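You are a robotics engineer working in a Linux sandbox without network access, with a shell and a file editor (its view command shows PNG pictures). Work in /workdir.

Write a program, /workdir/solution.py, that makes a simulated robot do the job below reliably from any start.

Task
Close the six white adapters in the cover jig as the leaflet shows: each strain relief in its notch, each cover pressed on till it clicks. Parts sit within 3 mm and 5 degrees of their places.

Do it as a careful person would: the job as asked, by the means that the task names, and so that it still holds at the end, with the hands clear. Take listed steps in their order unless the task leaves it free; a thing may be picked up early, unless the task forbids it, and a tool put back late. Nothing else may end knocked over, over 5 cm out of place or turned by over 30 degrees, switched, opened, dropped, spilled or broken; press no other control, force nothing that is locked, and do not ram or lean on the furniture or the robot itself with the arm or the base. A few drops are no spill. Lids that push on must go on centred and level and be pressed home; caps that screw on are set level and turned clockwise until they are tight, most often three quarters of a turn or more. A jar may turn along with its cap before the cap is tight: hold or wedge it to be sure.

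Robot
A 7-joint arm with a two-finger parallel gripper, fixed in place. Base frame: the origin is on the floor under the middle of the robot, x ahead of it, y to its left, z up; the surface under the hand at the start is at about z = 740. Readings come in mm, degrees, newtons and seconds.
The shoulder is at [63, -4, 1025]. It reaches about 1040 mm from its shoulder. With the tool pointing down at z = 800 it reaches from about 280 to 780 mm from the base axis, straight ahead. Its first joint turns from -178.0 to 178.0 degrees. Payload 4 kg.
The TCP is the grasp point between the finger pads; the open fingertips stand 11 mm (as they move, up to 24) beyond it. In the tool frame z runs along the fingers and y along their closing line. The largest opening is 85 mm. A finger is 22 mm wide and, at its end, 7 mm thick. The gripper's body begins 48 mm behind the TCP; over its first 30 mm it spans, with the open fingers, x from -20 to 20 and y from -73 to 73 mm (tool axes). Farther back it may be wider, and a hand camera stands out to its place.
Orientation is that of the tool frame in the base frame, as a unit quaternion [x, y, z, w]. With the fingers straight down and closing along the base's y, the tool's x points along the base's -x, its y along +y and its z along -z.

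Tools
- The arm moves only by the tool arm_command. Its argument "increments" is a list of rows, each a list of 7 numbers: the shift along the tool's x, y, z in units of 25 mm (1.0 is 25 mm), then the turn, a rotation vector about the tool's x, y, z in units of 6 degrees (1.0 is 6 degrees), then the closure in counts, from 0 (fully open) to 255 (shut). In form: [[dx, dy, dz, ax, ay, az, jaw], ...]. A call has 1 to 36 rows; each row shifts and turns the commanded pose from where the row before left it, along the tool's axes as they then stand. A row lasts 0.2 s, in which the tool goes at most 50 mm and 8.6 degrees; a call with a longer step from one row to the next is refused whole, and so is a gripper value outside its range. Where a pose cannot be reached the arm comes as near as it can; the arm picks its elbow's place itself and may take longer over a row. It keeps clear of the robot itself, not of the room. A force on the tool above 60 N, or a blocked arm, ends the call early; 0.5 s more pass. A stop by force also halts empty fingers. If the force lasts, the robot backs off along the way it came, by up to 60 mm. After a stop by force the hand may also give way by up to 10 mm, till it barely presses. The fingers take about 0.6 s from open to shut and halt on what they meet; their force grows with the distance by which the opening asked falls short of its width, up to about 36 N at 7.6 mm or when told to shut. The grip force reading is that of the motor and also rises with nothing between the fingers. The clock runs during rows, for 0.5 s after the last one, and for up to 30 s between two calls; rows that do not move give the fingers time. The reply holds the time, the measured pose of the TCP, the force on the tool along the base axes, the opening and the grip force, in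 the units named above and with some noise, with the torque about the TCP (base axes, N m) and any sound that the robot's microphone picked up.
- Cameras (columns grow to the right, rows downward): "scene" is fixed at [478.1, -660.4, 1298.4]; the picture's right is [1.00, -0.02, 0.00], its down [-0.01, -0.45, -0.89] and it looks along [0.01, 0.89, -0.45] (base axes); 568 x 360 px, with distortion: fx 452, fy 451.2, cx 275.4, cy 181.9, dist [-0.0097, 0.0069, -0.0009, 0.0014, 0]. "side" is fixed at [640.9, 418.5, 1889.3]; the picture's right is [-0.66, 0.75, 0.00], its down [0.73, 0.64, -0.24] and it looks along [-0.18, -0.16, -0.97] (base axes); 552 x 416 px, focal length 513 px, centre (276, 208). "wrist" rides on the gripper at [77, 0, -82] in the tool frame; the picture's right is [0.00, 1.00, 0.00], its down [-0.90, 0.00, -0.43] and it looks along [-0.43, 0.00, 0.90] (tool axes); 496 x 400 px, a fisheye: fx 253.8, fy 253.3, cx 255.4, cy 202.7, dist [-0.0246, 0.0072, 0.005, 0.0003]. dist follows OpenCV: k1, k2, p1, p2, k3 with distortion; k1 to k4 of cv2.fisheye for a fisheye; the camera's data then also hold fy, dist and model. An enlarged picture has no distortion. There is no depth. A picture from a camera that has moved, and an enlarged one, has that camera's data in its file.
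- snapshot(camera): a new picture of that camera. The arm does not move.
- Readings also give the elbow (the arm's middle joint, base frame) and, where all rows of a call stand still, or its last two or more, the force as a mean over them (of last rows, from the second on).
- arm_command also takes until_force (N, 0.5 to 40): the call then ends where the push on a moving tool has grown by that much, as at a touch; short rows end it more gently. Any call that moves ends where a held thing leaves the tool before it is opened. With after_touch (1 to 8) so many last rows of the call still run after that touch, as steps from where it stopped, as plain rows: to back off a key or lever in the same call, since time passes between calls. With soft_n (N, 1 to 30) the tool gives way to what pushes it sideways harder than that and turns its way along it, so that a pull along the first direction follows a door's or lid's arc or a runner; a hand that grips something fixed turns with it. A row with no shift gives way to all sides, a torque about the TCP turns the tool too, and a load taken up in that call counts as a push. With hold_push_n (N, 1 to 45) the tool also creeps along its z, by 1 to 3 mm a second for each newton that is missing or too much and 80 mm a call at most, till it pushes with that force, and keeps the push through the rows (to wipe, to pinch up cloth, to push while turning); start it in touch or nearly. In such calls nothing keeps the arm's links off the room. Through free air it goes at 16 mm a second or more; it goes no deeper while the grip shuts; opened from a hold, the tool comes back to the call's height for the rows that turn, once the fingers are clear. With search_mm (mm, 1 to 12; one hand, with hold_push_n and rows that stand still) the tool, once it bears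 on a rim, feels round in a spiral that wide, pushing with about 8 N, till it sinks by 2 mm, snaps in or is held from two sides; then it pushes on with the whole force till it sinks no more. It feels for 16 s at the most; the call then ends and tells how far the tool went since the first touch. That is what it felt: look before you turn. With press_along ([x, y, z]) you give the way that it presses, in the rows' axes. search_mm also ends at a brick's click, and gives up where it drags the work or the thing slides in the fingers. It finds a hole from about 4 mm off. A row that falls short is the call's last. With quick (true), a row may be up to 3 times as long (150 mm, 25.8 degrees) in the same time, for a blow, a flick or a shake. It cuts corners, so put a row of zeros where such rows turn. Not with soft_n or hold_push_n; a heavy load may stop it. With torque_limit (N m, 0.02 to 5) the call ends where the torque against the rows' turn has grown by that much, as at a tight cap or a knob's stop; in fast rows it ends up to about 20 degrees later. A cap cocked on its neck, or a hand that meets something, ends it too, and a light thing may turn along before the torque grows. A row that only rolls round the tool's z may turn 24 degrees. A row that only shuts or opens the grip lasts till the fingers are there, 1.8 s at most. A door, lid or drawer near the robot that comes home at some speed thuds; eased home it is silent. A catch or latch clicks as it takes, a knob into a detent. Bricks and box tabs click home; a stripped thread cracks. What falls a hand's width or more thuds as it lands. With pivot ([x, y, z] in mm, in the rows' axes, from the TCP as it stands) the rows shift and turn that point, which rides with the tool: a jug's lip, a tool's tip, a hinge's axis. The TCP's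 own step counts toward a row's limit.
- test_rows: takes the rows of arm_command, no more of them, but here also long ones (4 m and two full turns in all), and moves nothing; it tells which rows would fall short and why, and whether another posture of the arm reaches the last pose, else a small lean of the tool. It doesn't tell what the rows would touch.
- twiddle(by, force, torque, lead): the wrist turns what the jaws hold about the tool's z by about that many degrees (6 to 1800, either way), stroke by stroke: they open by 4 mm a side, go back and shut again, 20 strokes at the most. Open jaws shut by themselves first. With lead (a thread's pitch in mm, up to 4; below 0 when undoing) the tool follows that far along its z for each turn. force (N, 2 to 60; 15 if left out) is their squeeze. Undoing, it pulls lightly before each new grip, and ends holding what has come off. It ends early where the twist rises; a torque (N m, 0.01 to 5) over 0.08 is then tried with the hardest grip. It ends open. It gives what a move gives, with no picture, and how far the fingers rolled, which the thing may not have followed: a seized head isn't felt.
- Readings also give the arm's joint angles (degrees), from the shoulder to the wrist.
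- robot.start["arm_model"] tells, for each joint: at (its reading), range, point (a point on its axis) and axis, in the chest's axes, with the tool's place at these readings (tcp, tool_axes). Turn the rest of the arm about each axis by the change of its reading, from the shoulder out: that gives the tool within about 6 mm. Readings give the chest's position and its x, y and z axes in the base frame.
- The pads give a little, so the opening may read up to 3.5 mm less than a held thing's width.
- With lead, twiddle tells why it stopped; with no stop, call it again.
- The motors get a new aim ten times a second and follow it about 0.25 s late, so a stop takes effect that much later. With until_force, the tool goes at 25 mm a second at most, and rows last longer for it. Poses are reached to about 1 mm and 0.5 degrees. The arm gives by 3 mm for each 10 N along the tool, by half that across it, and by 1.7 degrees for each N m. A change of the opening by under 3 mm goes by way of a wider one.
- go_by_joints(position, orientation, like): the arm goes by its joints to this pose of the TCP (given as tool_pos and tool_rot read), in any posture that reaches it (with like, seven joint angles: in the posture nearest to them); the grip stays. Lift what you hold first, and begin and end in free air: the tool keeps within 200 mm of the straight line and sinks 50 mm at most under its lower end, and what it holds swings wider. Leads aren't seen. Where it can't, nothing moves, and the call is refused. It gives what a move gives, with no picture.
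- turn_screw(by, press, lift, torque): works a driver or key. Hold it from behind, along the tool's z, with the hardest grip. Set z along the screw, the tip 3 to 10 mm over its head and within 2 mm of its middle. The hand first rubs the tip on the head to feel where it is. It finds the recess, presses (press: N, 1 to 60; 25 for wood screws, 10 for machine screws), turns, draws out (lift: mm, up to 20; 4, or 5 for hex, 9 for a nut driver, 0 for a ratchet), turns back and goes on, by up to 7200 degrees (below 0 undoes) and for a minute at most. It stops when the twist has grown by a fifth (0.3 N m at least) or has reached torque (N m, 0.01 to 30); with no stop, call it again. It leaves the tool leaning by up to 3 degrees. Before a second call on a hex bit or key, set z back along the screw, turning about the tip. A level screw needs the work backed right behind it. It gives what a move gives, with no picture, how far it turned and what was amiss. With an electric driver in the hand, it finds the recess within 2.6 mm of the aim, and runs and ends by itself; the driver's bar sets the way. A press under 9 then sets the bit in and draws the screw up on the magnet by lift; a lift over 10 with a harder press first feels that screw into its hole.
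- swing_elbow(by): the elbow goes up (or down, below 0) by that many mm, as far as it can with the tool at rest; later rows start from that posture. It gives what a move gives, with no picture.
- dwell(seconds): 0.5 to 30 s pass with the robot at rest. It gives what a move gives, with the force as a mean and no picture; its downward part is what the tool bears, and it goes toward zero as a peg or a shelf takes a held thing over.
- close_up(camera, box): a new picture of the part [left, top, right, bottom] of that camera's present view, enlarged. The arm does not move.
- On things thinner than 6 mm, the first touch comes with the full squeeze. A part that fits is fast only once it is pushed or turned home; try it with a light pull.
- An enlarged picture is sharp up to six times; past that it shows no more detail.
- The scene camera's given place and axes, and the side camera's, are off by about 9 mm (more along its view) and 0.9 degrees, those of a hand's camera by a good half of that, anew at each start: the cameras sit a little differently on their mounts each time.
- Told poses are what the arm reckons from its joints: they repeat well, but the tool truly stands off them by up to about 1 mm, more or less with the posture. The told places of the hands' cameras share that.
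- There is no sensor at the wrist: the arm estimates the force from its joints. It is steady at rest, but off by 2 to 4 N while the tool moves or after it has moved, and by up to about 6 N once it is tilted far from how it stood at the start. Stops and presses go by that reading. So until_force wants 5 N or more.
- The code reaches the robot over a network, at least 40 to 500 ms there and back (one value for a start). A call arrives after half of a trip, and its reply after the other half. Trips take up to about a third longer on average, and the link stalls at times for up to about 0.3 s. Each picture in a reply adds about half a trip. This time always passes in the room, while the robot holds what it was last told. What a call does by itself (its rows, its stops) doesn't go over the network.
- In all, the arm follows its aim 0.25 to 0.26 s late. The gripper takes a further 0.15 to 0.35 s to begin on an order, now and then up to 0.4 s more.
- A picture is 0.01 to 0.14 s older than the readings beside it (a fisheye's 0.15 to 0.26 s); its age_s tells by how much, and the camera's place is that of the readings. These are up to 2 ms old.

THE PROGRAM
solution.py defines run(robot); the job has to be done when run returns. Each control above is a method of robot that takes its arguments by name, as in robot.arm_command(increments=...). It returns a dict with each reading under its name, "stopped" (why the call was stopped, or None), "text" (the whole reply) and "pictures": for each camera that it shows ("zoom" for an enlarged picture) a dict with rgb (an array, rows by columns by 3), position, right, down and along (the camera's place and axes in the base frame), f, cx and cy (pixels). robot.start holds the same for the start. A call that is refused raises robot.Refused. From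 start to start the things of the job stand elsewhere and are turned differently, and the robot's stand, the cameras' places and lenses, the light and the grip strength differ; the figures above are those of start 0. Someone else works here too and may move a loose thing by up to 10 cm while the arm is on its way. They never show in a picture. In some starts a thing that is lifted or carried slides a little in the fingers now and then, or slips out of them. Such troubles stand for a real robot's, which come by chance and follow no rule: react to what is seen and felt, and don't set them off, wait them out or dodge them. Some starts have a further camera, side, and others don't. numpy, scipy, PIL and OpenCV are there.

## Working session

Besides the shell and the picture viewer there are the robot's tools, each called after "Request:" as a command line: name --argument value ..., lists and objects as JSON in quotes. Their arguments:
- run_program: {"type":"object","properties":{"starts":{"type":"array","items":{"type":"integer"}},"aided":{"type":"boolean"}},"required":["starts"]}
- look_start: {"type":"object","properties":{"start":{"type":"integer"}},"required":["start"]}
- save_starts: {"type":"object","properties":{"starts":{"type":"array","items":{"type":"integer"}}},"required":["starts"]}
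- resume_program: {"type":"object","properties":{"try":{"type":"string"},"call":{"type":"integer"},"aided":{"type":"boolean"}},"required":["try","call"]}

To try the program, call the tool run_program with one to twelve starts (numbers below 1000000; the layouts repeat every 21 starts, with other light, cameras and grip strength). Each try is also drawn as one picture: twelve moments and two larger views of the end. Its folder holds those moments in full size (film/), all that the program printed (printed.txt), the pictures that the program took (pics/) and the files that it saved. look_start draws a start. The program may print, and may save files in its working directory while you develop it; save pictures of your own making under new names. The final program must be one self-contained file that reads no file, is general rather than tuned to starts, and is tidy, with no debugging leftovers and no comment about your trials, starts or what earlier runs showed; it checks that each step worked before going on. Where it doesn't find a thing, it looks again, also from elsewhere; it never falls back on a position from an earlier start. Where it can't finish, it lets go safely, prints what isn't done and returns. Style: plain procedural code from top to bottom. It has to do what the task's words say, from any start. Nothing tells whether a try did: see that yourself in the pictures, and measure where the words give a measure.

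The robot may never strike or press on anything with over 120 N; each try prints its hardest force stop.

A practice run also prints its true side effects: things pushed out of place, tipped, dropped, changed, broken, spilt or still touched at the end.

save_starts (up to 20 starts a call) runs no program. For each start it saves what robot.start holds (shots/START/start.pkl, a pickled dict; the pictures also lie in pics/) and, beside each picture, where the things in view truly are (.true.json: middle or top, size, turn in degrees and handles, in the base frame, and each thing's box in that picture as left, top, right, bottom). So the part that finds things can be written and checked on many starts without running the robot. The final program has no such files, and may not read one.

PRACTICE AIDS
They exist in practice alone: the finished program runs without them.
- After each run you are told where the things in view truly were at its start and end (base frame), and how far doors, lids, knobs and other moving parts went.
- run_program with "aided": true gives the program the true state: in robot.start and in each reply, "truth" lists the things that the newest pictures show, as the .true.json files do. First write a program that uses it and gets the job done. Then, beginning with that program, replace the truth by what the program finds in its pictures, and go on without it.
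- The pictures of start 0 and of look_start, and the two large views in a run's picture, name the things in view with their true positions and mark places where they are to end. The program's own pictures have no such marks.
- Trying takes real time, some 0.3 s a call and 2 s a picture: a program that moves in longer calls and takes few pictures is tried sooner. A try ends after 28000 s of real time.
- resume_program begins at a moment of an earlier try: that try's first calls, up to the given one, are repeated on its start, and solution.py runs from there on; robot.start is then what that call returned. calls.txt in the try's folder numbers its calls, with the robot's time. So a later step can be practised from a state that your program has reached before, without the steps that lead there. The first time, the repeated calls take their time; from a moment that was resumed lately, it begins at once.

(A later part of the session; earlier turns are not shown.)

```bash
cd /workdir; sed -n 420,760p src/main.py
```

```text
        row = list(pair)
        if abs(apart(*pair) - PITCH) > 14:
            continue
        while len(row) < 6:
            expected = row[-1] + (row[-1] - row[0]) / (len(row) - 1)
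            nearest = min(centres, key=lambda centre: apart(centre, expected))
            if apart(nearest, expected) > 14:
                break
            row.append(nearest)
        best = max(best, row, key=len)
    return np.array(best)


def transformer_row(view):
    """The longest evenly spaced row of yellow transformers in the picture, as points of the base frame."""
    cell = 3.0
    points = grid(1000, 1000, cell) + [0, 0, TABLE_IN_BASE - TABLE + TRANSFORMER[2]]
    red, green, blue = colours(view, placed(inverse(state["jig"]), points))
    yellowness = cv2.GaussianBlur(np.minimum(red, green) - blue - np.abs(red - green), (0, 0), 1.3)
    rows = []
    for level in (50, 35, 24, 16):
        yellow = cv2.morphologyEx((yellowness > level).astype(np.uint8), cv2.MORPH_OPEN, np.ones((6, 6), np.uint8))
        _, _, stats, centres = cv2.connectedComponentsWithStats(yellow)
        areas = stats[:, cv2.CC_STAT_AREA] * cell ** 2
        rows.append(longest_row(points[0, 0, :2] + centres[(areas > 600) & (areas < 3500)] * cell))
    return max(rows, key=len)


def set_jig(row, height):
    """Lay the jig's frame on a row of transformers; the leads are on the robot's side."""
    middle, along = row.mean(0), row[-1] - row[0]
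    ahead = np.array([along[1], -along[0]])
    ahead *= np.sign(ahead @ (middle - SHOULDER_IN_BASE[:2]))
    state["jig"] = join(make(*middle, height, np.degrees(np.arctan2(ahead[1], ahead[0]))), make(*-TRANSFORMER[:2]))
    state["adapters"] = [make(y=PITCH * (2.5 - index)) for index in range(6)]


def lookout(direction):
    """A high hand pose near the robot, in that direction from its shoulder."""
    return join(make(*(shoulder() + [0, 0, 35]), direction), make(380))


def find_jig():
    """Find the whole row of adapters and return the picture from above that shows it."""
    plate = TABLE_IN_BASE - TABLE
    rows = [transformer_row(view_of(picture)) for picture in state["robot"].start["pictures"].values()]
    row = max(rows, key=len)
    go([np.r_[lookout(azimuth(hand()))[:3], hand()[3:]]])
    for direction in (azimuth(row.mean(0)) if len(row) else 0, 0, 50, -50, 100, -100):
        state["jig"] = make()
        take_posture(lookout(direction))
        if len(row) < 3:
            row = transformer_row(snapshot())
        for _ in range(3):
            if len(row) < 3:
                break
            set_jig(row, plate)
            go([make(-70, 0, 230, 0, 22)])
            view = snapshot()
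            row = transformer_row(view)
            if len(row) == 6:
                set_jig(row, plate)
                return view
        row = []
    raise Setback("the jig with its six adapters was not found")


def find_leaflet(view):
    """Fit the leaflet's lower outline; if it doesn't show, keep a wide place free for it."""
    half = LEAFLET_WIDTH / 2
    edges = [((0, y, 0), (0, 0, 4)) for y in np.linspace(-half + 8, half - 8, 16)]
    edges += [((0, side * half, z), (0, -side * 4, 0)) for side in (-1, 1) for z in np.linspace(8, 110, 8)]
    points, inward = np.array(edges, float).transpose(1, 0, 2)
    poses = np.array([make(x, y, TABLE, heading, -LEAFLET_LEAN) for x in range(78, 190, 3)
                      for y in range(-90, 91, 4) for heading in np.arange(-9, 9.1, 1.5)])
    image, turned = whiteness(view), axes(poses).transpose(0, 2, 1)
    inside, outside = (sample(image, project(view, poses[:, None, :3] + (points + way * inward) @ turned))
                       for way in (1, -1))
    contrast = ((inside - outside) / (inside + outside + 20)).mean(1)
    if contrast.max() > 0.2:
        state["leaflet"], state["leaflet width"] = poses[contrast.argmax()], LEAFLET_WIDTH + 10


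def find_marks(view, adapter, reach):
    """The capacitor tops of an adapter that stands within reach of that pose: {mark: pixel}."""
    image, cell = whiteness(view), 0.2
    found = []
    for mark, radius in zip(MARKS, MARK_RADII):
        disc = np.clip((radius - np.linalg.norm(grid(radius + 1.2, radius + 1.2, cell), axis=-1)) / 0.4, -1, 1)
        found.append(search(view, image, disc, cell, join(adapter, make(*mark)), reach, least=0.6))
    shifts = [[hit[:3] - placed(adapter, mark) for _, hit in hits] for mark, hits in zip(MARKS, found)]
    best = {}
    for common in itertools.chain(*shifts):
        agreed = {mark: project(view, hit[:3]) for mark in range(len(MARKS))
                  for (_, hit), shift in zip(found[mark], shifts[mark]) if apart(shift, common) < 1.5 + reach / 5}
        best = max(best, agreed, key=len)
    return best


def fit_adapter(sightings, adapter, mount=None):
    """Fit the adapter's pose to the marks seen, and the camera's mount too if one is given."""
    def misfit(values):
        pose, tried = make(*values[:4]), None if mount is None else values[4:]
        errors = [(project(view, placed(pose, MARKS[list(marks)]), tried) - list(marks.values())).ravel() * 160 / view["f"]
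                  for view, marks in sightings]
        return np.concatenate(errors + ([] if mount is None else [tried / [80, 80, 80, 8, 8, 8]]))

    fit = least_squares(misfit, np.r_[adapter[:4], [] if mount is None else mount], loss="soft_l1", f_scale=0.2)
    return make(*fit.x[:4]), fit.x[4:], np.sqrt(np.mean(fit.fun ** 2))


def calibrate_camera():
    """Look at one adapter from all round to learn how the camera sits. Returns the plate's height."""
    adapter, sightings = state["adapters"][2], []
    centre = make(*MARKS.mean(0))
    # Heading, tilt and roll of the hand, how far back from its axis the camera looks, and how far away it is.
    for heading, tilt, roll, back, distance in (
            (0, 0, 0, 5, 230), (0, 0, 0, 25, 160), (0, 0, 22, 15, 170), (80, 0, 0, 5, 160), (80, 24, 0, 25, 170),
            (0, 0, 0, 0, 140), (-80, 24, 0, 25, 170), (-80, 0, 0, 5, 160), (0, 0, -22, 15, 170)):
        target = join(adapter, centre)
        sight = join(make(*state["eye"][:3]), make(-distance * np.sin(np.radians(back)), 0, -distance * np.cos(np.radians(back))))
        pose = join(make(*target[:3], heading, tilt, roll), inverse(sight))
        if route(hand(), pose)[1] < 0:
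            continue
        go([pose])
        view = close_up(target, 55 if sightings else 70)
        marks = find_marks(view, adapter, 8 if len(sightings) > 4 else 20)
        if len(marks) == len(MARKS):
            sightings.append((view, marks))
            adapter, state["mount"], error = fit_adapter(sightings, adapter, state["mount"])
    if len(sightings) < 6 or error > 0.3:
        raise Setback("the hand camera could not be calibrated")
    return state["jig"][2] + adapter[2]


def measure_adapter(index):
    for aside, height in ((0, 175), (25, 200), (-25, 230)):
        adapter = state["adapters"][index]
        centre = join(adapter, make(*MARKS.mean(0)))
        travel(camera_over(join(centre, make(10, aside)), height))
        view = close_up(centre, 50)
        marks = find_marks(view, adapter, 9)
        if len(marks) == len(MARKS):
            adapter, _, error = fit_adapter([(view, marks)], adapter)
            if error < 0.25 and abs(adapter[2]) < 3:
                state["adapters"][index] = adapter
                return adapter
    raise Setback(f"adapter {index + 1} was not found in its place")


def survey_jig():
    overview = find_jig()
    height = calibrate_camera()
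    row = transformer_row(overview)
    if len(row) == 6:
        set_jig(row, height)
    find_leaflet(overview)


# ---------------------------------------------------------------- strain reliefs

def relief_template(cell, middle, length):
    """The silhouette of that stretch of a relief, seen from above."""
    x, y, _ = np.moveaxis(grid(length / 2, 7.5, cell), -1, 0)
    half = np.interp(x + middle, *RELIEF_OUTLINE, left=1.4, right=-1)
    return cv2.GaussianBlur(np.clip((half - np.abs(y)) / cell + 0.5, 0, 1), (0, 0), 0.2 / cell)


def match_relief(view, pose, reach, swing, middle, length):
    """(score, pose) of the relief that shows best near pose."""
    image, score, pose = greyness(view), 0.0, join(pose, make(middle))
    for cell, step in ((0.4, 4.0), (0.125, 0.5)):
        hits = search(view, image, relief_template(cell, middle, length), cell, pose, reach,
                      np.arange(-swing, swing + 0.1, step))
        if not hits:
            return 0.0, pose
        (score, pose), reach, swing = hits[0], 1.5, 5
    return score, join(pose, make(-middle))


def find_relief(adapter):
    """The pose of this adapter's relief, and whether it is at the notch rather than on the plate."""
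    seat = join(adapter, RELIEF_SEAT)
    lying = at_height(join(seat, make(-18)), adapter[2] + FLANGE)
    for ahead, aside, radius in ((0, 0, 28), (-8, 18, 48), (-8, -18, 48), (-35, 0, 60)):
        travel(camera_over(join(lying, make(ahead, aside)), 170))
        view = close_up(join(lying, make(ahead)), radius)
        score, relief = match_relief(view, seat, 3.5, 16, -10, 15)
        other, loose = match_relief(view, lying, min(radius, 42), 180, -6, 24)
        if score > 0.8 and score > other - 0.05:
            return relief, True
        if other > 0.78:
            return loose, False
    raise Setback("a strain relief was not found")


def pick_relief(relief, adapter):
    """Take a relief by the tops of its flanges. Returns its pose in the hand."""
    over = make(z=FLANGE - RELIEF_BITE + tip_reach(2 * FLANGE))
    fingertips = [(11, y, -over[2]) for y in (-17, 17)]
    for back in range(5, 14):
        grasp = join(relief, over + make(-back))
        wall_gap = -52 - placed(within(adapter, grasp), fingertips)[:, 0].max()
        if wall_gap > 1.5 or relief[2] > adapter[2] + 12:
            break
    state["jaw"] = JAW_RELIEF
    travel(raised(grasp, 34))
    sink(grasp, (14, 6, 0))
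    held = within(hand(), relief) * [1, 0, 1, 0, 0, 0]
    grip(JAW_SHUT)
    if not 7.5 < state["opening"] < 11.5:
        grip(JAW_RELIEF)
        raise Setback("the fingers missed a strain relief")
    return held


def seat_relief(held, adapter):
    """Lower the held relief into its notch; if it catches, lay it down on the plate again."""
    goal = join(join(adapter, RELIEF_SEAT), inverse(held))
    go([at_height(hand(), goal[2] + 20), raised(goal, 20)], 8.0)
    for _ in range(2):
        sink(goal, (14, 9.5))
        if not holding():
            raise Setback("a strain relief slipped out of the fingers")
        if press(goal, 7, 1.0) < 1.5 or press(goal, 12, 1.0) < 1.5:
            press(goal, 14, 1.0)
            grip(JAW_RELIEF)
            return
        go([at_height(hand(), goal[2] + 20)], 8.0)
    lay_relief_down(adapter)


def lay_relief_down(adapter):
    spot = join(adapter, RELIEF_SEAT + make(-27, 0, 46))
    go([at_height(hand(), spot[2]), spot], 8.0)
    let_go()


def press_relief(relief):
    """Push a relief home with shut fingertips. Returns how high it then stands over its seat."""
    goal = join(relief, make(-5, 0, FLANGE + tip_reach(0)))
    state["jaw"] = JAW_SHUT
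    travel(raised(goal, 22))
    sink(goal, (10,))
    press(goal, 14)
    press(goal, 6, 0.5)
    return hand()[2] - goal[2]


def fit_relief(index):
    """One round of work on this adapter's relief. True once it is seen and felt to be home."""
    adapter = measure_adapter(index)
    relief, at_notch = find_relief(adapter)
    if not at_notch:
        seat_relief(pick_relief(relief, adapter), adapter)
        relief, at_notch = find_relief(adapter)
    if not at_notch:
        return False
    height = press_relief(relief)
    relief, at_notch = find_relief(adapter)
    error = within(join(adapter, RELIEF_SEAT), relief)
    if at_notch and abs(height) < 1.3 and np.hypot(*error[:2]) < 1.6 and abs(error[3]) < 4:
        return True
    if at_notch:
        pick_relief(raised(relief, height), adapter)
        lay_relief_down(adapter)
    return False


# ---------------------------------------------------------------- finding covers

def cover_template(cell):
    x, y, _ = np.moveaxis(grid(COVER_LENGTH / 2 + 6, COVER_WIDTH / 2 + 6, cell), -1, 0)
    template = np.full(x.shape, 0.25)
    for (back, front, half), shade in (((-52, 52, 29), 1.0), (LABEL, 0.55), (BARCODE, 0.75)):
        template[(x >= back) & (x <= front) & (np.abs(y) <= half)] = shade
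    return cv2.GaussianBlur(template, (0, 0), 0.8)


def fit_label(view, cover, free):
    """Fit the first so many values of a cover's pose to its label's edges; None if they aren't there."""
    back, front, half = LABEL
    edges = [((x, side * half, 0), (0, side, 0)) for side in (-1, 1) for x in np.linspace(back + 2, front - 2, 20)]
    edges += [((x, y, 0), (side, 0, 0)) for x, side in ((back, -1), (front, 1)) for y in np.linspace(2 - half, half - 2, 15)]
    points, outward = np.array(edges, float).transpose(1, 0, 2)
    image, cover = np.log(whiteness(view) + 15), cover.copy()
    for span in (3.0, 2.0, 1.0):
        offsets = np.linspace(-span, span, 41)
        lines = project(view, placed(cover, points[:, None] + offsets[:, None] * outward[:, None]))
        slope = cv2.GaussianBlur(np.gradient(sample(image, lines), axis=1), (0, 1), 2.5)
        each, best = np.arange(len(points)), slope[:, 1:-1].argmax(1) + 1
        step = (lines[:, -1] - lines[:, 0]) / 40
        seen = lines[each, best] + step * np.clip(vertex(*(slope[each, best + k] for k in (-1, 0, 1))), -1, 1)[:, None]
        along = project(view, placed(cover, points + np.cross(outward, [0, 0, 1]))) - lines[:, 20]
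        normal = along[:, ::-1] * [1, -1] / (along ** 2).sum(1)[:, None]

        def misfit(values):
            return ((project(view, placed(np.r_[values, cover[free:]], points)) - seen) * normal).sum(1)

        fit = least_squares(misfit, cover[:free], loss="cauchy", f_scale=span / 8)
        cover[:free] = fit.x
    rise_across = slope.sum(1)
    return cover if np.mean((np.abs(fit.fun) < 0.3) & (rise_across > 0.08)) > 0.7 else None


def measure_cover(guess, reach=12, swing=8, heights=(0,)):
    """The pose of the cover near guess, from an enlarged picture; None if there is none."""
    view = close_up(guess, 60 + reach)
    eye = join(hand(), state["eye"])[:3]
    hits = []
    for height in heights:
        plane = guess + make(*(eye - guess[:3]) * height / (eye[2] - guess[2]))
        hits += search(view, whiteness(view), cover_template(1.0), 1.0, plane, reach, np.arange(-swing, swing + 1, 4))
    for _, hit in sorted(hits, key=lambda hit: -hit[0])[:4]:
        for start in (hit, join(hit, make(heading=180))):
            cover = fit_label(view, start, 6)
            if cover is None:
                continue
            if abs(cover[2] - TABLE - COVER_HEIGHT) < 4 and lean(cover) < 5:
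                level = fit_label(view, cover * [1, 1, 1, 1, 0, 0], 4)
                cover = cover if level is None else level
            return cover
    return None


def on_adapter(cover):
    """The index of the adapter that this cover sits on about rightly, or None."""
    for index, adapter in enumerate(state["adapters"]):
        error = within(join(adapter, COVER_SEAT), cover)
        if np.hypot(*error[:2]) < 2.2 and abs(error[2]) < 3.5 and abs(error[3]) < 2.5 and lean(error) < 4:
            return index
    return None


def survey(side):
    """Look over the table left (1) or right (-1) of the jig, or the jig itself (0), for loose covers."""
    centre = make(0, 380 * side, TABLE)
    cells = placed(centre, grid(320, 300, 4.0))
    bare, covers = np.zeros(cells.shape[:2], bool), []
    heights = (0, 28) if side else (0, 14, 28, 40)
    seats = [join(state["adapters"][index], COVER_SEAT) for index in state["closed"]]
```

```bash
cd /workdir; sed -n 760,1030p src/main.py; cat src/harness.py src/xlib.py src/x2.py
```

```text
    seats = [join(state["adapters"][index], COVER_SEAT) for index in state["closed"]]
    state["jaw"] = JAW_OPEN
    for x, tilt in ((-130, 8), (-50, 24)):
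        travel(make(x, 330 * side, 215, 15 * side, tilt))
        view = snapshot()
        red, green, blue = colours(view, cells)
        bare |= (green > 1.08 * red + 2) & (green > 0.97 * blue) & (2 * green > 1.1 * (red + blue))
        hits = []
        for height in heights:
            hits += search(view, whiteness(view), cover_template(2.0), 2.0, raised(centre, COVER_HEIGHT + height),
                           340, range(0, 360, 6), least=0.55)
        tried = []
        for _, hit in sorted(hits, key=lambda hit: -hit[0]):
            if any(apart(hit, other) < 45 for other in covers + tried) or any(apart(hit, seat) < 25 for seat in seats):
                continue
            tried.append(hit)
            cover = measure_cover(hit, heights=(0, -12, 12))
            if cover is not None and on_adapter(cover) not in state["closed"]:
                covers.append(cover)
    state["loose covers"], state["bare table"] = covers, (cells, bare)
    if side and bare.sum() > 2000:
        state["wall"] = np.percentile(cells[bare][:, 0], 99.5)
    return covers


# ---------------------------------------------------------------- bringing covers within reach

def cover_grasp(heading=0, offset=0, tilt=0):
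    """A hand pose in a cover's frame, with the fingertips just over the cover's lower edge."""
    tip, angle = tip_reach(COVER_WIDTH), np.radians(tilt)
    height = 4.5 - COVER_HEIGHT + tip * np.cos(angle) + 11 * np.sin(angle)
    return join(make(heading=heading), make(offset - (tip - 10) * np.sin(angle), 0, height, 0, tilt))


def rank_grasps(cover, others):
    """(effort, grasp) for the grasps of a cover, easiest first. Over 100 a grasp won't do.

    Only the one with no effort, upright and with the camera at the label's end, serves to fit the cover.
    """
    kinds = np.array(list(itertools.product((0, 180), (0, -15, 15, -30), TILTS)))
    grasps = np.array([cover_grasp(*kind) for kind in kinds])
    poses = join(cover, grasps)
    above = poses.copy()
    above[:, 2] = np.maximum(poses[:, 2] + 30, CARRY_HEIGHT)
    balls, boxes = hand_balls(COVER_OPENING), obstacles(others)
    margin = np.minimum(slack(poses, balls, boxes), slack(above, balls, boxes))
    effort = np.abs(kinds) @ [0.02, 0.4, 1] + np.where(margin < 0, 100 - 20 * margin, 0)
    return [(effort[index], grasps[index]) for index in np.argsort(effort)]


def pick_cover(cover, grasp):
    """Take a cover, after a last look from above it. Returns its pose in the hand."""
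    state["jaw"] = JAW_COVER
    pose = join(cover, grasp)
    travel(at_height(pose, max(pose[2] + 55, CARRY_HEIGHT)))
    seen = measure_cover(cover)
    if seen is None or apart(seen, cover) > 8 or abs(wrap(seen[3] - cover[3])) > 8:
        raise Setback("a cover is no longer where it was")
    pose = join(seen, grasp)
    go([raised(pose, 30)], 20.0)
    sink(pose, (12, 0))
    held = within(hand(), seen) * [1, 0, 1, 1, 1, 0]
    grip(JAW_SHUT)
    if abs(state["opening"] - COVER_WIDTH) > 3.5:
        grip(JAW_COVER)
        raise Setback("the fingers did not close squarely on a cover")
    state["loose covers"] = [other for other in state["loose covers"] if other is not cover]
    return held


def free_spot(cover, grasp, others):
    """A bare place on the table to which this grasp can bring the cover, the handier the better."""
    cells, bare = state["bare table"]
    own = distance_to(obstacles([cover])[-1:], cells + [0, 0, 5]) < 16
    room = cv2.distanceTransform(np.pad(bare | own, 1).astype(np.uint8), cv2.DIST_L2, 5)[1:-1, 1:-1] * 4.0
    places = cells[::5, ::5][room[::5, ::5] > 72]
    spots = np.array([make(x, y, TABLE + COVER_HEIGHT, heading) for x, y, _ in places for heading in range(0, 360, 20)])
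    if not len(spots):
        return None
    balls, boxes = hand_balls(COVER_OPENING), obstacles(others)
    spots = spots[slack(join(spots, grasp), balls, boxes) >= 0]
    if not len(spots):
        return None
    upright = slack(join(spots, cover_grasp()), balls, boxes)
    cost = (30 * np.maximum(12 - upright, 0) + np.linalg.norm(spots[:, :2] - cover[:2], axis=1)
            + 0.5 * np.abs(wrap(spots[:, 3] - cover[3])))
    for spot in spots[np.argsort(cost)[:400]]:
        if route(join(cover, grasp), join(spot, grasp), others, inverse(grasp))[1] >= 0:
            return spot
    return None


def shift_cover(cover, grasp, spot):
    held = pick_cover(cover, grasp)
    goal = join(spot, inverse(held))
    travel(at_height(goal, max(goal[2] + 40, CARRY_HEIGHT)), held)
    go([raised(goal, 15)], 15.0)
    press(goal, 6, 2.0)
    grip(JAW_COVER)
    go([raised(hand(), 55)], 20.0)


def hook_pose(point, heading, tilt):
    """The hand pose at which the back of the shut fingers meets a cover's top edge at point."""
    behind = (COVER_HEIGHT - 4) / np.cos(np.radians(tilt))
    return join(make(*point, heading, tilt), make(11, 0, tip_reach(0) - behind))


def plan_swing(cover, others):
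    """Hand poses that hook a cover behind one end and swing it round to where it is easier to take.

    Pulled near one end, a cover turns about a point near the other.
    """
    balls, boxes = hand_balls(0.0), obstacles(others)
    outline = [(x, y, -COVER_HEIGHT + 3) for x in (-52, -26, 0, 26, 52) for y in (-29, 29)]
    best_effort, best = rank_grasps(cover, others)[0][0] - 10, None
    for end, side, angle in itertools.product((-1, 1), (-1, 1), (20, 35, 50, 65)):
        pivot = make(-40 * end)
        poses = [join(join(cover, pivot + make(heading=-end * side * part)), -pivot) for part in np.linspace(0, angle, 6)]
        gaps = [distance_to(boxes, placed(pose, outline)).min() for pose in poses]
        effort = rank_grasps(poses[-1], others)[0][0] + 0.1 * angle
        if min(gaps) < min(12, gaps[0] - 1) or effort >= best_effort:
            continue
        points = [placed(poses[0], (38 * end, 43 * side, 0))] + [placed(pose, (38 * end, 29 * side, 0)) for pose in poses]
        facing = poses[0][3] + 90 * side - end * side * angle / 2
        for tilt, aside in itertools.product(TILTS, (0, -15, 15, -30, 30)):
            stroke = np.array([hook_pose(point, facing + aside, tilt) for point in points])
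            if abs(aside) + angle / 2 < 60 and slack(np.vstack([stroke, raised(stroke, 50)]), balls, boxes).min() >= 0:
                best_effort, best = effort, stroke
                break
    return best


def swing_cover(cover, stroke):
    state["jaw"] = JAW_COVER
    travel(at_height(stroke[0], max(stroke[0][2] + 50, CARRY_HEIGHT)))
    seen = measure_cover(cover)
    if seen is not None and apart(seen, cover) > 6:
        raise Setback("a cover is no longer where it was")
    grip(JAW_SHUT)
    sink(stroke[0], (25, 0))
    move(stroke[1:], 4.0, force=10)
    go([hand() + stroke[0] - stroke[1]], 4.0)
    go([raised(hand(), 55)], 20.0)


# ---------------------------------------------------------------- fitting covers

def put_cover_on(held, index):
    """Bring the held cover over its adapter, see how it sits in the fingers and press it on."""
    seat = join(state["adapters"][index], COVER_SEAT)
    travel(raised(join(seat, inverse(held)), 32), held)
    cover = measure_cover(join(hand(), held), 8, 0, (0, -5)) if holding() else None
    if cover is None:
        raise Setback("a cover slipped in the fingers")
    goal = join(seat, within(cover, hand()))
    sink(goal, (24, 17))
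    if press(goal, 8) < 4:
        press(goal, 22, 1.0)
    grip(JAW_COVER)
    rise()


def see_cover_on(index):
    seat = join(state["adapters"][index], COVER_SEAT)
    state["jaw"] = JAW_COVER
    travel(camera_over(join(seat, make(35)), 185))
    return measure_cover(seat, heights=(0, 8))


def press_cover(index):
    """Press on the middle of a cover with shut fingertips. Returns how high it then stands over its seat."""
    goal = join(state["adapters"][index], COVER_SEAT + make(z=tip_reach(0)))
    state["jaw"] = JAW_SHUT
    travel(raised(goal, 25))
    height = press(goal, 30)
    rise()
    return height


def confirm_cover(index, clicks):
    """Count an adapter as closed if its cover sits rightly and has clicked, or has been pressed right down."""
    cover = see_cover_on(index)
    if cover is None or on_adapter(cover) != index:
        raise Setback(f"the cover of adapter {index + 1} does not sit rightly")
    if state["clicks"] == clicks:
        height = press_cover(index)
        if state["clicks"] == clicks and height > 0.8:
            raise Setback(f"the cover of adapter {index + 1} does not click")
    state["closed"].add(index)


def work_on_cover(covers, side):
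    """Do the next thing to the handiest of these covers: fit it, bring it nearer or swing it round."""
    choices = []
    for cover in covers:
        others = [other for other in covers if other is not cover]
        choices.append((rank_grasps(cover, others), cover, others))
    choices.sort(key=lambda choice: choice[0][0][0] + apart(choice[1], shoulder()) / 20)
    for grasps, cover, others in choices:
        if grasps[0][0] == 0:
            vacant = [index for index in state["reliefs fitted"] if index not in state["closed"]]
            index = min(vacant, key=lambda index: apart(state["adapters"][index], cover))
            held, clicks = pick_cover(cover, grasps[0][1]), state["clicks"]
            put_cover_on(held, index)
            return confirm_cover(index, clicks)
        for effort, grasp in grasps[:6]:
            spot = free_spot(cover, grasp, others) if effort < 100 else None
            if spot is not None:
                return shift_cover(cover, grasp, spot)
        stroke = plan_swing(cover, others)
        if stroke is not None:
            return swing_cover(cover, stroke)
    raise Setback("no cover can be taken as it lies")


# ---------------------------------------------------------------- the job

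def attempt(step, *arguments):
    """Run a step; after a setback free the hand and return None."""
    try:
        return step(*arguments) or False
    except (Setback, state["robot"].Refused) as setback:
        print("Setback:", setback)
    try:
        let_go()
    except (Setback, state["robot"].Refused) as setback:
        print("Setback:", setback)
    return None


def fit_all_reliefs():
    for index in range(6):
        if any(attempt(fit_relief, index) for _ in range(6)):
            state["reliefs fitted"].add(index)


def fit_all_covers():
    for side in (1, -1, 0) * 3:
        setbacks = 0
        for _ in range(14):
            if state["closed"] == state["reliefs fitted"]:
                return
            covers = attempt(survey, side)
            if not covers or setbacks == 3:
                break
            setbacks += attempt(work_on_cover, covers, side) is None


def run(robot):
    state.update({"robot": robot, "jig": make(), "mount": make(), "jaw": JAW_OPEN, "clicks": 0, "wall": 280.0,
                  "leaflet": make(90, 0, TABLE, 0, -LEAFLET_LEAN), "leaflet width": LEAFLET_WIDTH + 100,
                  "adapters": [], "loose covers": [], "reliefs fitted": set(), "closed": set()})
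    note(robot.start)
    state["wrist"] = view_of(robot.start["pictures"]["wrist"])
    state["eye"] = within(state["hand"], state["wrist"]["told"])
    if any(attempt(survey_jig) is not None for _ in range(3)):
        fit_all_reliefs()
        fit_all_covers()
        attempt(travel, make(-120, 0, 200))
    for index in range(6):
        if index not in state["reliefs fitted"]:
            print(f"Not done: adapter {index + 1} has neither its strain relief nor its cover fitted.")
        elif index not in state["closed"]:
            print(f"Not done: adapter {index + 1} has no cover pressed on.")
    print(f"{len(state['closed'])} of 6 adapters are closed.")


# ======== development logging only
import pickle as _pk, time as _tm, traceback as _tb
np.set_printoptions(precision=2, suppress=True, linewidth=200)
_LOG = []
def _fmt(x):
    if isinstance(x, dict) and 'rgb' in x: return f"view{x.get('n')}"
    if isinstance(x, dict): return '{' + ','.join(f'{k}:{_fmt(v)}' for k, v in x.items()) + '}'
    if isinstance(x, np.ndarray): return '[' + ' '.join(f'{v:.2f}'.rstrip('0').rstrip('.') for v in x.ravel()[:14]) + ']'
    if isinstance(x, (list, tuple)): return '(' + ', '.join(_fmt(v) for v in x[:8]) + ')'
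    if isinstance(x, float): return f'{x:.3g}'
    return str(x)[:60]
def _wrap(name, args=True, pre=False):
    f = globals()[name]
    def g(*a, **k):
        if pre: print(f"== {name} {_fmt(a) if args else ''} t={state.get('t')} call {state.get('ncall')}")
        r = f(*a, **k)
        if not pre or r is not None: print(f"{name} {_fmt(a) if args else ''} -> {_fmt(r)}")
        return r
    globals()[name] = g
_note = note
def note(reply):
    state['ncall'] = state.get('ncall', -1) + 1
    _note(reply)
    if 'time' in reply: state['t'] = reply['time']; state['reply'] = reply
    if reply.get('truth'): state['truth'] = reply['truth']
    extra = [l for l in reply['text'].splitlines() if l.startswith('heard') or 'reach' in l or 'stopped' in l and 'as much as was asked' not in l]
    if extra: print('   !!', state['ncall'], [e[:170] for e in extra])
    return reply
_view_of = view_of
def view_of(p):
    v = _view_of(p); v['n'] = len(_LOG)
    _LOG.append(dict(v, jig=state['jig'].copy(), mount=state['mount'].copy(), hand=state['hand'].copy(), call=state.get('ncall'), who=[f.name for f in _tb.extract_stack()[-8:-1] if f.name != 'g'], adapters=[a.copy() for a in state['adapters']]))
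    return v
_move = move
def move(goals, step=40.0, still=1, force=None):
    r = _move(goals, step, still, force); y = state['reply']
    if VERBOSE: print(f"   move{len(goals)} f={force} at {_fmt(hand())} err {_fmt(np.r_[(hand()-goals[-1])[:3], wrap((hand()-goals[-1])[3:])]) if len(goals) else ''} F {y['contact_force']} w {y['grip_width']} j {[round(j) for j in y['joint angles']]} {'STOP' if r else ''}")
    return r
for _n in ('fit_relief', 'pick_relief', 'seat_relief', 'lay_relief_down', 'survey', 'pick_cover', 'put_cover_on', 'shift_cover', 'swing_cover', 'confirm_cover'): _wrap(_n, pre=True)
for _n in ('match_relief', 'press', 'press_relief', 'press_cover', 'measure_cover', 'measure_adapter'): _wrap(_n)
for _n in ('transformer_row', 'fit_adapter', 'calibrate_camera', 'free_spot', 'plan_swing'): _wrap(_n, args=False)
_run = run
def run(robot):
    t0 = _tm.time()
    try: _run(robot)
    finally:
        print('jig', _fmt(state['jig']), 'leaflet', _fmt(state['leaflet']), 'wall', state['wall'], 'mount', _fmt(state['mount']), 'real', round(_tm.time() - t0), 'cpu', round(_tm.process_time()), 'pics', len(_LOG))
        _pk.dump(_LOG, open('log.pkl', 'wb'))
        print(' ' * 3000)
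VERBOSE = True

# ---- experiment helpers
VERBOSE = False
def _truth(index, tag=''):
    a = state['adapters'][index]; out = []
    ts = state.get('truth', [])
    for t in ts:
        p = placed(inverse(join(state['jig'], a)), np.array(t['centre']))
        if 'relief' in t['name'] and np.hypot(p[0] + 60, p[1] + 16) < 40:
            out.append(f"{p.round(1)} yaw {wrap(t['yaw'] + 90 - state['jig'][3] - a[3]):.0f} tilt {t['tilt']} z {t['foot_top_z']}")
    _LOG[-1]['truth'] = ts; _LOG[-1]['tag'] = (index, tag)
    print('@', index, tag, 'view', len(_LOG) - 1, ' | '.join(out))
def _rows(dz, n=1, still=0, **k):
    rows = [[0, 0, -dz / n / 25, 0, 0, 0, state['jaw']]] * n + [[0, 0, 0, 0, 0, 0, state['jaw']]] * still
    y = note(state['robot'].arm_command(increments=rows, **k))
    if y['stopped']: print('@ rows stopped', y['stopped'])
def _look(index, tag='', at=(-50, -14, 20), r=24):
    close_up(join(state['adapters'][index], make(*at)), r); _truth(index, tag)
def _init(robot):
    state.update({"robot": robot, "jig": make(), "mount": make(), "jaw": JAW_OPEN, "clicks": 0, "wall": 280.0,
                  "leaflet": make(90, 0, TABLE, 0, -LEAFLET_LEAN), "leaflet width": LEAFLET_WIDTH + 100,
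                  "adapters": [], "loose covers": [], "reliefs fitted": set(), "closed": set()})
    note(robot.start)
    state["wrist"] = view_of(robot.start["pictures"]["wrist"])
    state["eye"] = within(state["hand"], state["wrist"]["told"])
    survey_jig()
def _pick(index, bite=7, back=13.3):
    adapter = measure_adapter(index)
    relief, _ = find_relief(adapter)
    grasp = join(relief, make(-back, 0, FLANGE - bite + tip_reach(2 * FLANGE)))
    state["jaw"] = JAW_RELIEF
    travel(raised(grasp, 34)); sink(grasp, (10, 4, 0))
    held = within(hand(), relief) * [1, 0, 1, 0, 0, 0]
    grip(JAW_SHUT)
    if state['opening'] < 5: raise Setback('missed')
    print('@', index, 'picked', _fmt(within(join(adapter, RELIEF_SEAT), relief)), 'held', _fmt(held))
    return adapter, held

RIBS = [(x + dx, 2.8 + (x + dx + 15.6) * 0.1286) for x in (-15.6, -12.85, -10.0, -7.2) for dx in (-0.4, 0.4)]
def fit_outline(views, relief):
    """Fit a relief's side, height and angles to the edges of its ribs and outer flange; None if they aren't there."""
    turns = np.radians(np.arange(24) * 15)
    rings = [np.c_[np.full(24, x), r * np.cos(turns), r * np.sin(turns)] for x, r in RIBS]
    rings += [np.array([(x, y, z) for y in (-4.9, 4.9) for z in (-4.9, 4.9)] * 6) for x in (-3.5, -3.25, -3.0)]
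    rings, relief = np.array(rings), relief.copy()
    for span in (2.0, 1.0, 0.6):
        edges = []
        for view in views:
            along = np.diff(project(view, placed(relief, [(-10, 0, 0), (-9, 0, 0)])), axis=0)[0]
            pixels, image = project(view, placed(relief, rings)), np.log(whiteness(view) + 15)
            for outward in (along[::-1] * [1, -1], along[::-1] * [-1, 1]):
                rim = pixels[np.arange(len(rings)), (pixels @ outward).argmax(1)]
                offsets = np.linspace(-span, span, 41)
                slope = -np.gradient(sample(image, rim[:, None] + offsets[:, None] * outward), axis=1)
                slope = cv2.GaussianBlur(slope, (0, 1), 2.5)
                each, best = np.arange(len(rings)), slope[:, 1:-1].argmax(1) + 1
                shift = offsets[best] + span / 20 * np.clip(vertex(*(slope[each, best + k] for k in (-1, 0, 1))), -1, 1)
                edges.append((view, outward / (outward @ outward), rim @ outward / (outward @ outward) + shift))

        def misfit(values):
            points = placed(np.r_[relief[0], values[:5]], rings)
            return np.concatenate([(project(view, points) @ way).max(1) + values[5] - seen for view, way, seen in edges])

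        fit = least_squares(misfit, np.r_[relief[1:], 0], loss="cauchy", f_scale=span / 8)
        relief[1:] = fit.x[:5]
    return relief, np.mean(np.abs(fit.fun) < 0.12), fit.x[5], np.median(np.abs(fit.fun))

def _measure(index, tag=''):
    seat = join(state['adapters'][index], RELIEF_SEAT); views = []
    for aside in (50, -50):
        travel(camera_over(join(seat, make(-2.5, aside)), 150))
        views.append(close_up(join(seat, make(-8)), 18)); _LOG[-1]['pair'] = index
    hits = [match_relief(v, seat, 3.5, 16, -10, 15) for v in views]
    start = np.mean([h[1] for h in hits], 0)
    r, good, grow, med = fit_outline(views, start)
    e = within(seat, r)
    ang = np.degrees(Rotation.from_matrix(axes(e)).magnitude())
    _truth(index, tag + f" FIT {np.round(e,1)} ang {ang:.1f} q {good:.2f} {grow:.2f} {med:.2f} s {hits[0][0]:.2f} {hits[1][0]:.2f} ::")
    _LOG[-1]['tag'] = (index, tag)
    return r
def _down(goal):
    sink(goal, (8,))
    press(goal, 7, 0.7)
    _rows(-3 - max(0, hand()[2] - goal[2]), 3, 2); _rows(3, 2, 1)
def _regrip(index, relief):
    seat = join(state['adapters'][index], RELIEF_SEAT)
    grasp = join(seat, make(-13.6, 0, FLANGE - 7 + tip_reach(2 * FLANGE)))
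    state['jaw'] = JAW_RELIEF
    travel(raised(grasp, 30)); sink(grasp, (16, 9, 0)); grip(JAW_SHUT)
    return grasp
def _run(robot):
    _init(robot)
    for index in range(6):
        try:
            adapter, held = _pick(index)
            seat = join(adapter, RELIEF_SEAT)
            at = lambda *p: join(join(seat, make(*p)), inverse(held))
            over = (3, 3, 7, 7, 11, 11)[index]
            path = [(0, 0, 24), (3, 14, 24), (3, 14, 14), (over, 0, 12), (0, 0, 11)]
            go([at_height(hand(), at(*path[0])[2])] + [at(*p) for p in path], 6.0); _look(index, 'over', (-48, -14, 24))
            _down(at(0, 0, 0))
            grip(JAW_RELIEF); _look(index, 'released')
            rise()
            r = _measure(index, 'first')
            grasp = _regrip(index, r)
            yaw = -np.sign(within(seat, r)[3]) * 3
            go([join(join(seat, make(heading=yaw)), within(seat, grasp))], 2.0); _rows(0, 1, 3)
            grip(JAW_RELIEF); rise()
            r = _measure(index, f'regrip {yaw}')
        except Setback as e:
            print('@ Setback', e); let_go()
```

```bash
cd /workdir; cat my/tags.py; python3 my/tags.py 8 220 runs/022_start1; ls runs/022_start1; grep '@' runs/022_start1/printed.txt
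```

```text
import sys,pickle,glob,numpy as np,cv2
d=sorted(glob.glob('runs/*/'))[-1] if len(sys.argv)<4 else sys.argv[3]
L=pickle.load(open(d+'/log.pkl','rb'))
nc=int(sys.argv[1]); size=int(sys.argv[2]); ims=[]
for v in L:
    if 'tag' in v:
        im=cv2.resize(np.ascontiguousarray(v['rgb'][...,::-1]),(size,size),interpolation=cv2.INTER_AREA)
        im=(255*(im/255.)**0.7).astype(np.uint8)
        cv2.putText(im,f"{v['n']} {v['tag'][0]} {v['tag'][1]}",(3,14),0,0.45,(0,255,255),1); ims.append(im)
while len(ims)%nc: ims.append(ims[0]*0)
cv2.imwrite('my/a.png',np.vstack([np.hstack(ims[r:r+nc]) for r in range(0,len(ims),nc)]))
calls.txt
film
film.png
log.pkl
pics
printed.txt
solution.py
@ 0 picked [-20.94 3.74 -12.55 -11.5 -0 0] held [13.78 -0 -22.41 -0 0 0]
@ 0 over view 16 [-57.9 -16.4  28.3] yaw -1 tilt 0 z [771.0, 781.0]
@ 0 released view 17 [-55.1 -15.   23.3] yaw -5 tilt 6 z [765.0, 777.0]
@ 0 first FIT [-4.8  0.3  4.5  8.1 22.4  5. ] ang 24.7 q 0.36 -0.28 0.21 s 0.91 0.00 :: view 19 [-55.1 -15.   23.3] yaw -5 tilt 6 z [765.0, 777.0]
@ 0 regrip -3.0 FIT [ -4.4  -0.8   0.3   0.6  -4.6 -30.2] ang 30.6 q 0.45 -0.31 0.17 s 0.92 0.00 :: view 21 [-55.1 -15.   23.3] yaw -7 tilt 6 z [765.0, 777.0]
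@ 1 picked [-20.84 0.26 -12.55 10 -0 0] held [13.27 0 -21.58 0 0 -0]
@ 1 over view 24 [-59.3 -16.7  27.4] yaw 1 tilt 1 z [770.0, 780.0]
@ 1 released view 25 [-58.5 -16.   18.4] yaw 4 tilt 6 z [760.0, 772.0]
@ 1 first FIT [ -1.5  -0.5   1.1   2.8  -8.5 -15.6] ang 18.1 q 0.52 -0.16 0.11 s 0.92 0.93 :: view 27 [-58.5 -16.   18.4] yaw 4 tilt 6 z [760.0, 772.0]
@ 1 regrip -3.0 FIT [ -0.8   0.2   1.8   2.6 -10.  -25.9] ang 28.1 q 0.43 -0.21 0.22 s 0.93 0.93 :: view 29 [-57.8 -15.3  19.4] yaw 3 tilt 8 z [760.0, 773.0]
@ 2 picked [-20.87 3.03 -12.55 -7.5 -0 0] held [13.54 0 -22.86 -0 0 0]
@ 2 over view 32 [-58.4 -16.1  28.2] yaw -1 tilt 0 z [772.0, 781.0]
@ 2 released view 33 [-59.1 -15.4  18.2] yaw -5 tilt 8 z [760.0, 773.0]
@ 2 first FIT [-1.4  0.2  1.  -2.9 -9.9  3.1] ang 10.8 q 0.50 -0.18 0.11 s 0.93 0.93 :: view 35 [-59.1 -15.4  19.2] yaw -4 tilt 9 z [760.0, 773.0]
@ 2 regrip 3.0 FIT [-1.  -0.8  1.6 -2.1 -7.2  6.1] ang 9.8 q 0.52 -0.13 0.11 s 0.93 0.93 :: view 37 [-58.4 -16.1  19.2] yaw -3 tilt 9 z [760.0, 773.0]
@ 3 picked [-20.92 -0.35 -12.55 14 -0 0] held [13.44 -0 -21.72 -0 0 -0]
@ 3 over view 40 [-57.7 -15.9  28. ] yaw 0 tilt 0 z [771.0, 781.0]
@ 3 released view 41 [-58.4 -16.6  18. ] yaw 5 tilt 4 z [760.0, 772.0]
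@ 3 first FIT [ -1.5  -1.5  -0.2   0.  -14.4  -1.9] ang 14.5 q 0.52 -0.17 0.10 s 0.92 0.93 :: view 43 [-58.4 -16.6  18. ] yaw 5 tilt 4 z [760.0, 772.0]
@ 3 regrip -3.0 FIT [ -0.9  -1.1   1.    2.8  -8.5 -10.2] ang 13.7 q 0.61 -0.14 0.05 s 0.93 0.93 :: view 45 [-58.4 -16.6  18. ] yaw 4 tilt 8 z [760.0, 773.0]
@ 4 picked [-21.02 3.5 -12.55 -9.5 -0 0] held [13.7 0 -22.13 0 0 -0]
@ 4 over view 48 [-58.3 -15.3  28.4] yaw -1 tilt 0 z [771.0, 780.0]
@ 4 released view 49 [-57.6 -16.   21.4] yaw -7 tilt 9 z [763.0, 776.0]
@ 4 first FIT [ -0.8   0.2  -1.4   0.2 -20.2   2.3] ang 20.3 q 0.32 0.19 0.25 s 0.94 0.93 :: view 51 [-57.6 -16.   21.4] yaw -7 tilt 9 z [763.0, 776.0]
@ 4 regrip -3.0 FIT [ -0.2   0.4  -6.7  -0.5 -45.4   9.2] ang 46.3 q 0.50 0.15 0.12 s 0.93 0.93 :: view 53 [-56.9 -15.3  21.4] yaw -7 tilt 7 z [763.0, 775.0]
@ 5 picked [-21.22 0.13 -12.55 9 -0 0] held [12.82 -0 -22.71 0 0 0]
@ 5 over view 56 [-58.3 -15.7  28.4] yaw 1 tilt 1 z [771.0, 781.0]
@ 5 released view 57 [-58.3 -17.1  18.4] yaw 5 tilt 5 z [760.0, 772.0]
@ 5 first FIT [ -1.2  -1.3  -0.2   3.8 -10.2  29.2] ang 30.8 q 0.48 -0.37 0.13 s 0.92 0.93 :: view 59 [-58.3 -17.1  18.4] yaw 5 tilt 5 z [760.0, 772.0]
@ 5 regrip -3.0 FIT [ -1.3  -0.9   1.9   5.7  -4.1 -11.8] ang 13.9 q 0.43 -0.21 0.13 s 0.92 0.93 :: view 61 [-58.3 -17.1  18.4] yaw 5 tilt 6 z [760.0, 772.0]
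```

View /workdir/my/a.png

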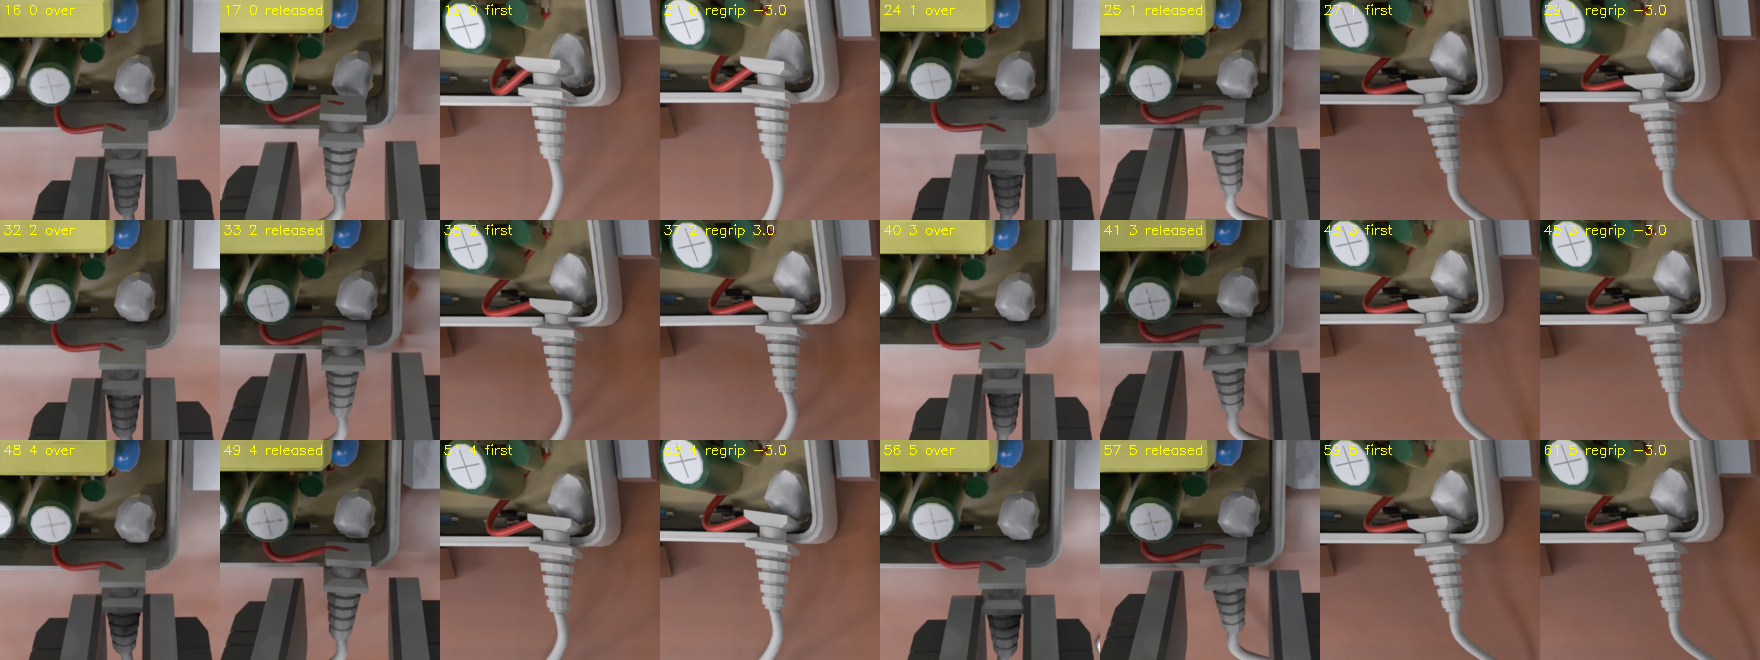

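```bash
cd /workdir; ls start0 start0/pics shots/0 shots/0/pics; python3 -c "
import json,glob
for f in sorted(glob.glob('shots/0/pics/*.true.json'))[:1]:
    d=json.load(open(f))
    for t in (d if isinstance(d,list) else d.get('things',d)): print(t)
"; cat runs/022_start1/calls.txt | head -20
```

```text
shots/0:
pics
start.pkl

shots/0/pics:
000_scene.json
000_scene.png
000_scene.true.json
000_side.json
000_side.png
000_side.true.json
000_wrist.json
000_wrist.png
000_wrist.true.json

start0:
pics

start0/pics:
000_scene.json
000_scene.png
000_side.json
000_side.png
000_wrist.json
000_wrist.png
{'name': 'open white adapter', 'centre': [366.0, 500.0, 764.0], 'size': [58.0, 104.0, 32.0], 'yaw': -45.0, 'tilt': 0, 'foot_top_z': [748.0, 780.0], 'box': [205, 160, 244, 184]}
{'name': 'open white adapter', 'centre': [426.0, 439.0, 764.0], 'size': [58.0, 104.0, 32.0], 'yaw': -45.0, 'tilt': 0, 'foot_top_z': [748.0, 780.0], 'box': [225, 169, 265, 194]}
{'name': 'open white adapter', 'centre': [487.0, 378.0, 764.0], 'size': [58.0, 104.0, 32.0], 'yaw': -45.0, 'tilt': 0, 'foot_top_z': [748.0, 780.0], 'box': [246, 179, 289, 205]}
{'name': 'open white adapter', 'centre': [548.0, 317.0, 764.0], 'size': [58.0, 104.0, 32.0], 'yaw': -45.0, 'tilt': 0, 'foot_top_z': [748.0, 780.0], 'box': [270, 189, 314, 218]}
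{'name': 'open white adapter', 'centre': [609.0, 257.0, 764.0], 'size': [58.0, 104.0, 32.0], 'yaw': -45.0, 'tilt': 0, 'foot_top_z': [748.0, 780.0], 'box': [297, 199, 342, 231]}
{'name': 'open white adapter', 'centre': [670.0, 196.0, 764.0], 'size': [58.0, 104.0, 32.0], 'yaw': -45.0, 'tilt': 0, 'foot_top_z': [748.0, 780.0], 'box': [326, 212, 372, 246]}
{'name': 'white strain relief', 'centre': [318.0, 437.0, 753.0], 'size': [10.0, 21.0, 10.0], 'yaw': -57.0, 'tilt': 0, 'foot_top_z': [748.0, 758.0], 'box': [202, 181, 210, 186]}
{'name': 'white strain relief', 'centre': [383.0, 372.0, 753.0], 'size': [10.0, 21.0, 10.0], 'yaw': -35.0, 'tilt': 0, 'foot_top_z': [748.0, 758.0], 'box': [225, 192, 232, 198]}
{'name': 'white strain relief', 'centre': [440.0, 314.0, 753.0], 'size': [10.0, 21.0, 10.0], 'yaw': -53.0, 'tilt': 0, 'foot_top_z': [748.0, 758.0], 'box': [245, 202, 254, 208]}
{'name': 'white strain relief', 'centre': [505.0, 249.0, 753.0], 'size': [10.0, 21.0, 10.0], 'yaw': -31.0, 'tilt': 0, 'foot_top_z': [748.0, 758.0], 'box': [273, 215, 280, 222]}
{'name': 'white strain relief', 'centre': [561.0, 193.0, 753.0], 'size': [10.0, 21.0, 10.0], 'yaw': -55.0, 'tilt': 0, 'foot_top_z': [748.0, 758.0], 'box': [298, 228, 307, 234]}
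{'name': 'white strain relief', 'centre': [626.0, 129.0, 753.0], 'size': [10.0, 21.0, 10.0], 'yaw': -36.0, 'tilt': 0, 'foot_top_z': [748.0, 758.0], 'box': [331, 243, 339, 251]}
{'name': 'white adapter cover', 'centre': [188.0, 452.0, 749.0], 'size': [58.0, 104.0, 19.0], 'yaw': 18.0, 'tilt': 0, 'foot_top_z': [740.0, 759.0], 'box': [147, 172, 172, 196]}
{'name': 'white adapter cover', 'centre': [225.0, 576.0, 749.0], 'size': [58.0, 104.0, 19.0], 'yaw': 22.0, 'tilt': 0, 'foot_top_z': [740.0, 759.0], 'box': [167, 155, 193, 175]}
{'name': 'white adapter cover', 'centre': [406.0, 672.0, 749.0], 'size': [58.0, 104.0, 19.0], 'yaw': 19.0, 'tilt': 0, 'foot_top_z': [740.0, 759.0], 'box': [229, 143, 255, 162]}
{'name': 'white adapter cover', 'centre': [898.0, 160.0, 749.0], 'size': [58.0, 104.0, 19.0], 'yaw': 82.0, 'tilt': 0, 'foot_top_z': [740.0, 759.0], 'box': [428, 228, 482, 252]}
1 1.9 s arm_command
2 7.2 s go_by_joints
3 9.2 s arm_command
4 9.5 s snapshot
5 11.5 s arm_command
6 11.9 s close_up
7 13.9 s arm_command
8 14.2 s close_up
9 16.2 s arm_command
10 16.5 s close_up
11 20.4 s arm_command
12 20.7 s close_up
13 23.0 s arm_command
14 23.3 s close_up
15 27.2 s arm_command
16 27.5 s close_up
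17 31.3 s arm_command
18 31.6 s close_up
19 33.9 s arm_command
20 34.2 s close_up
```

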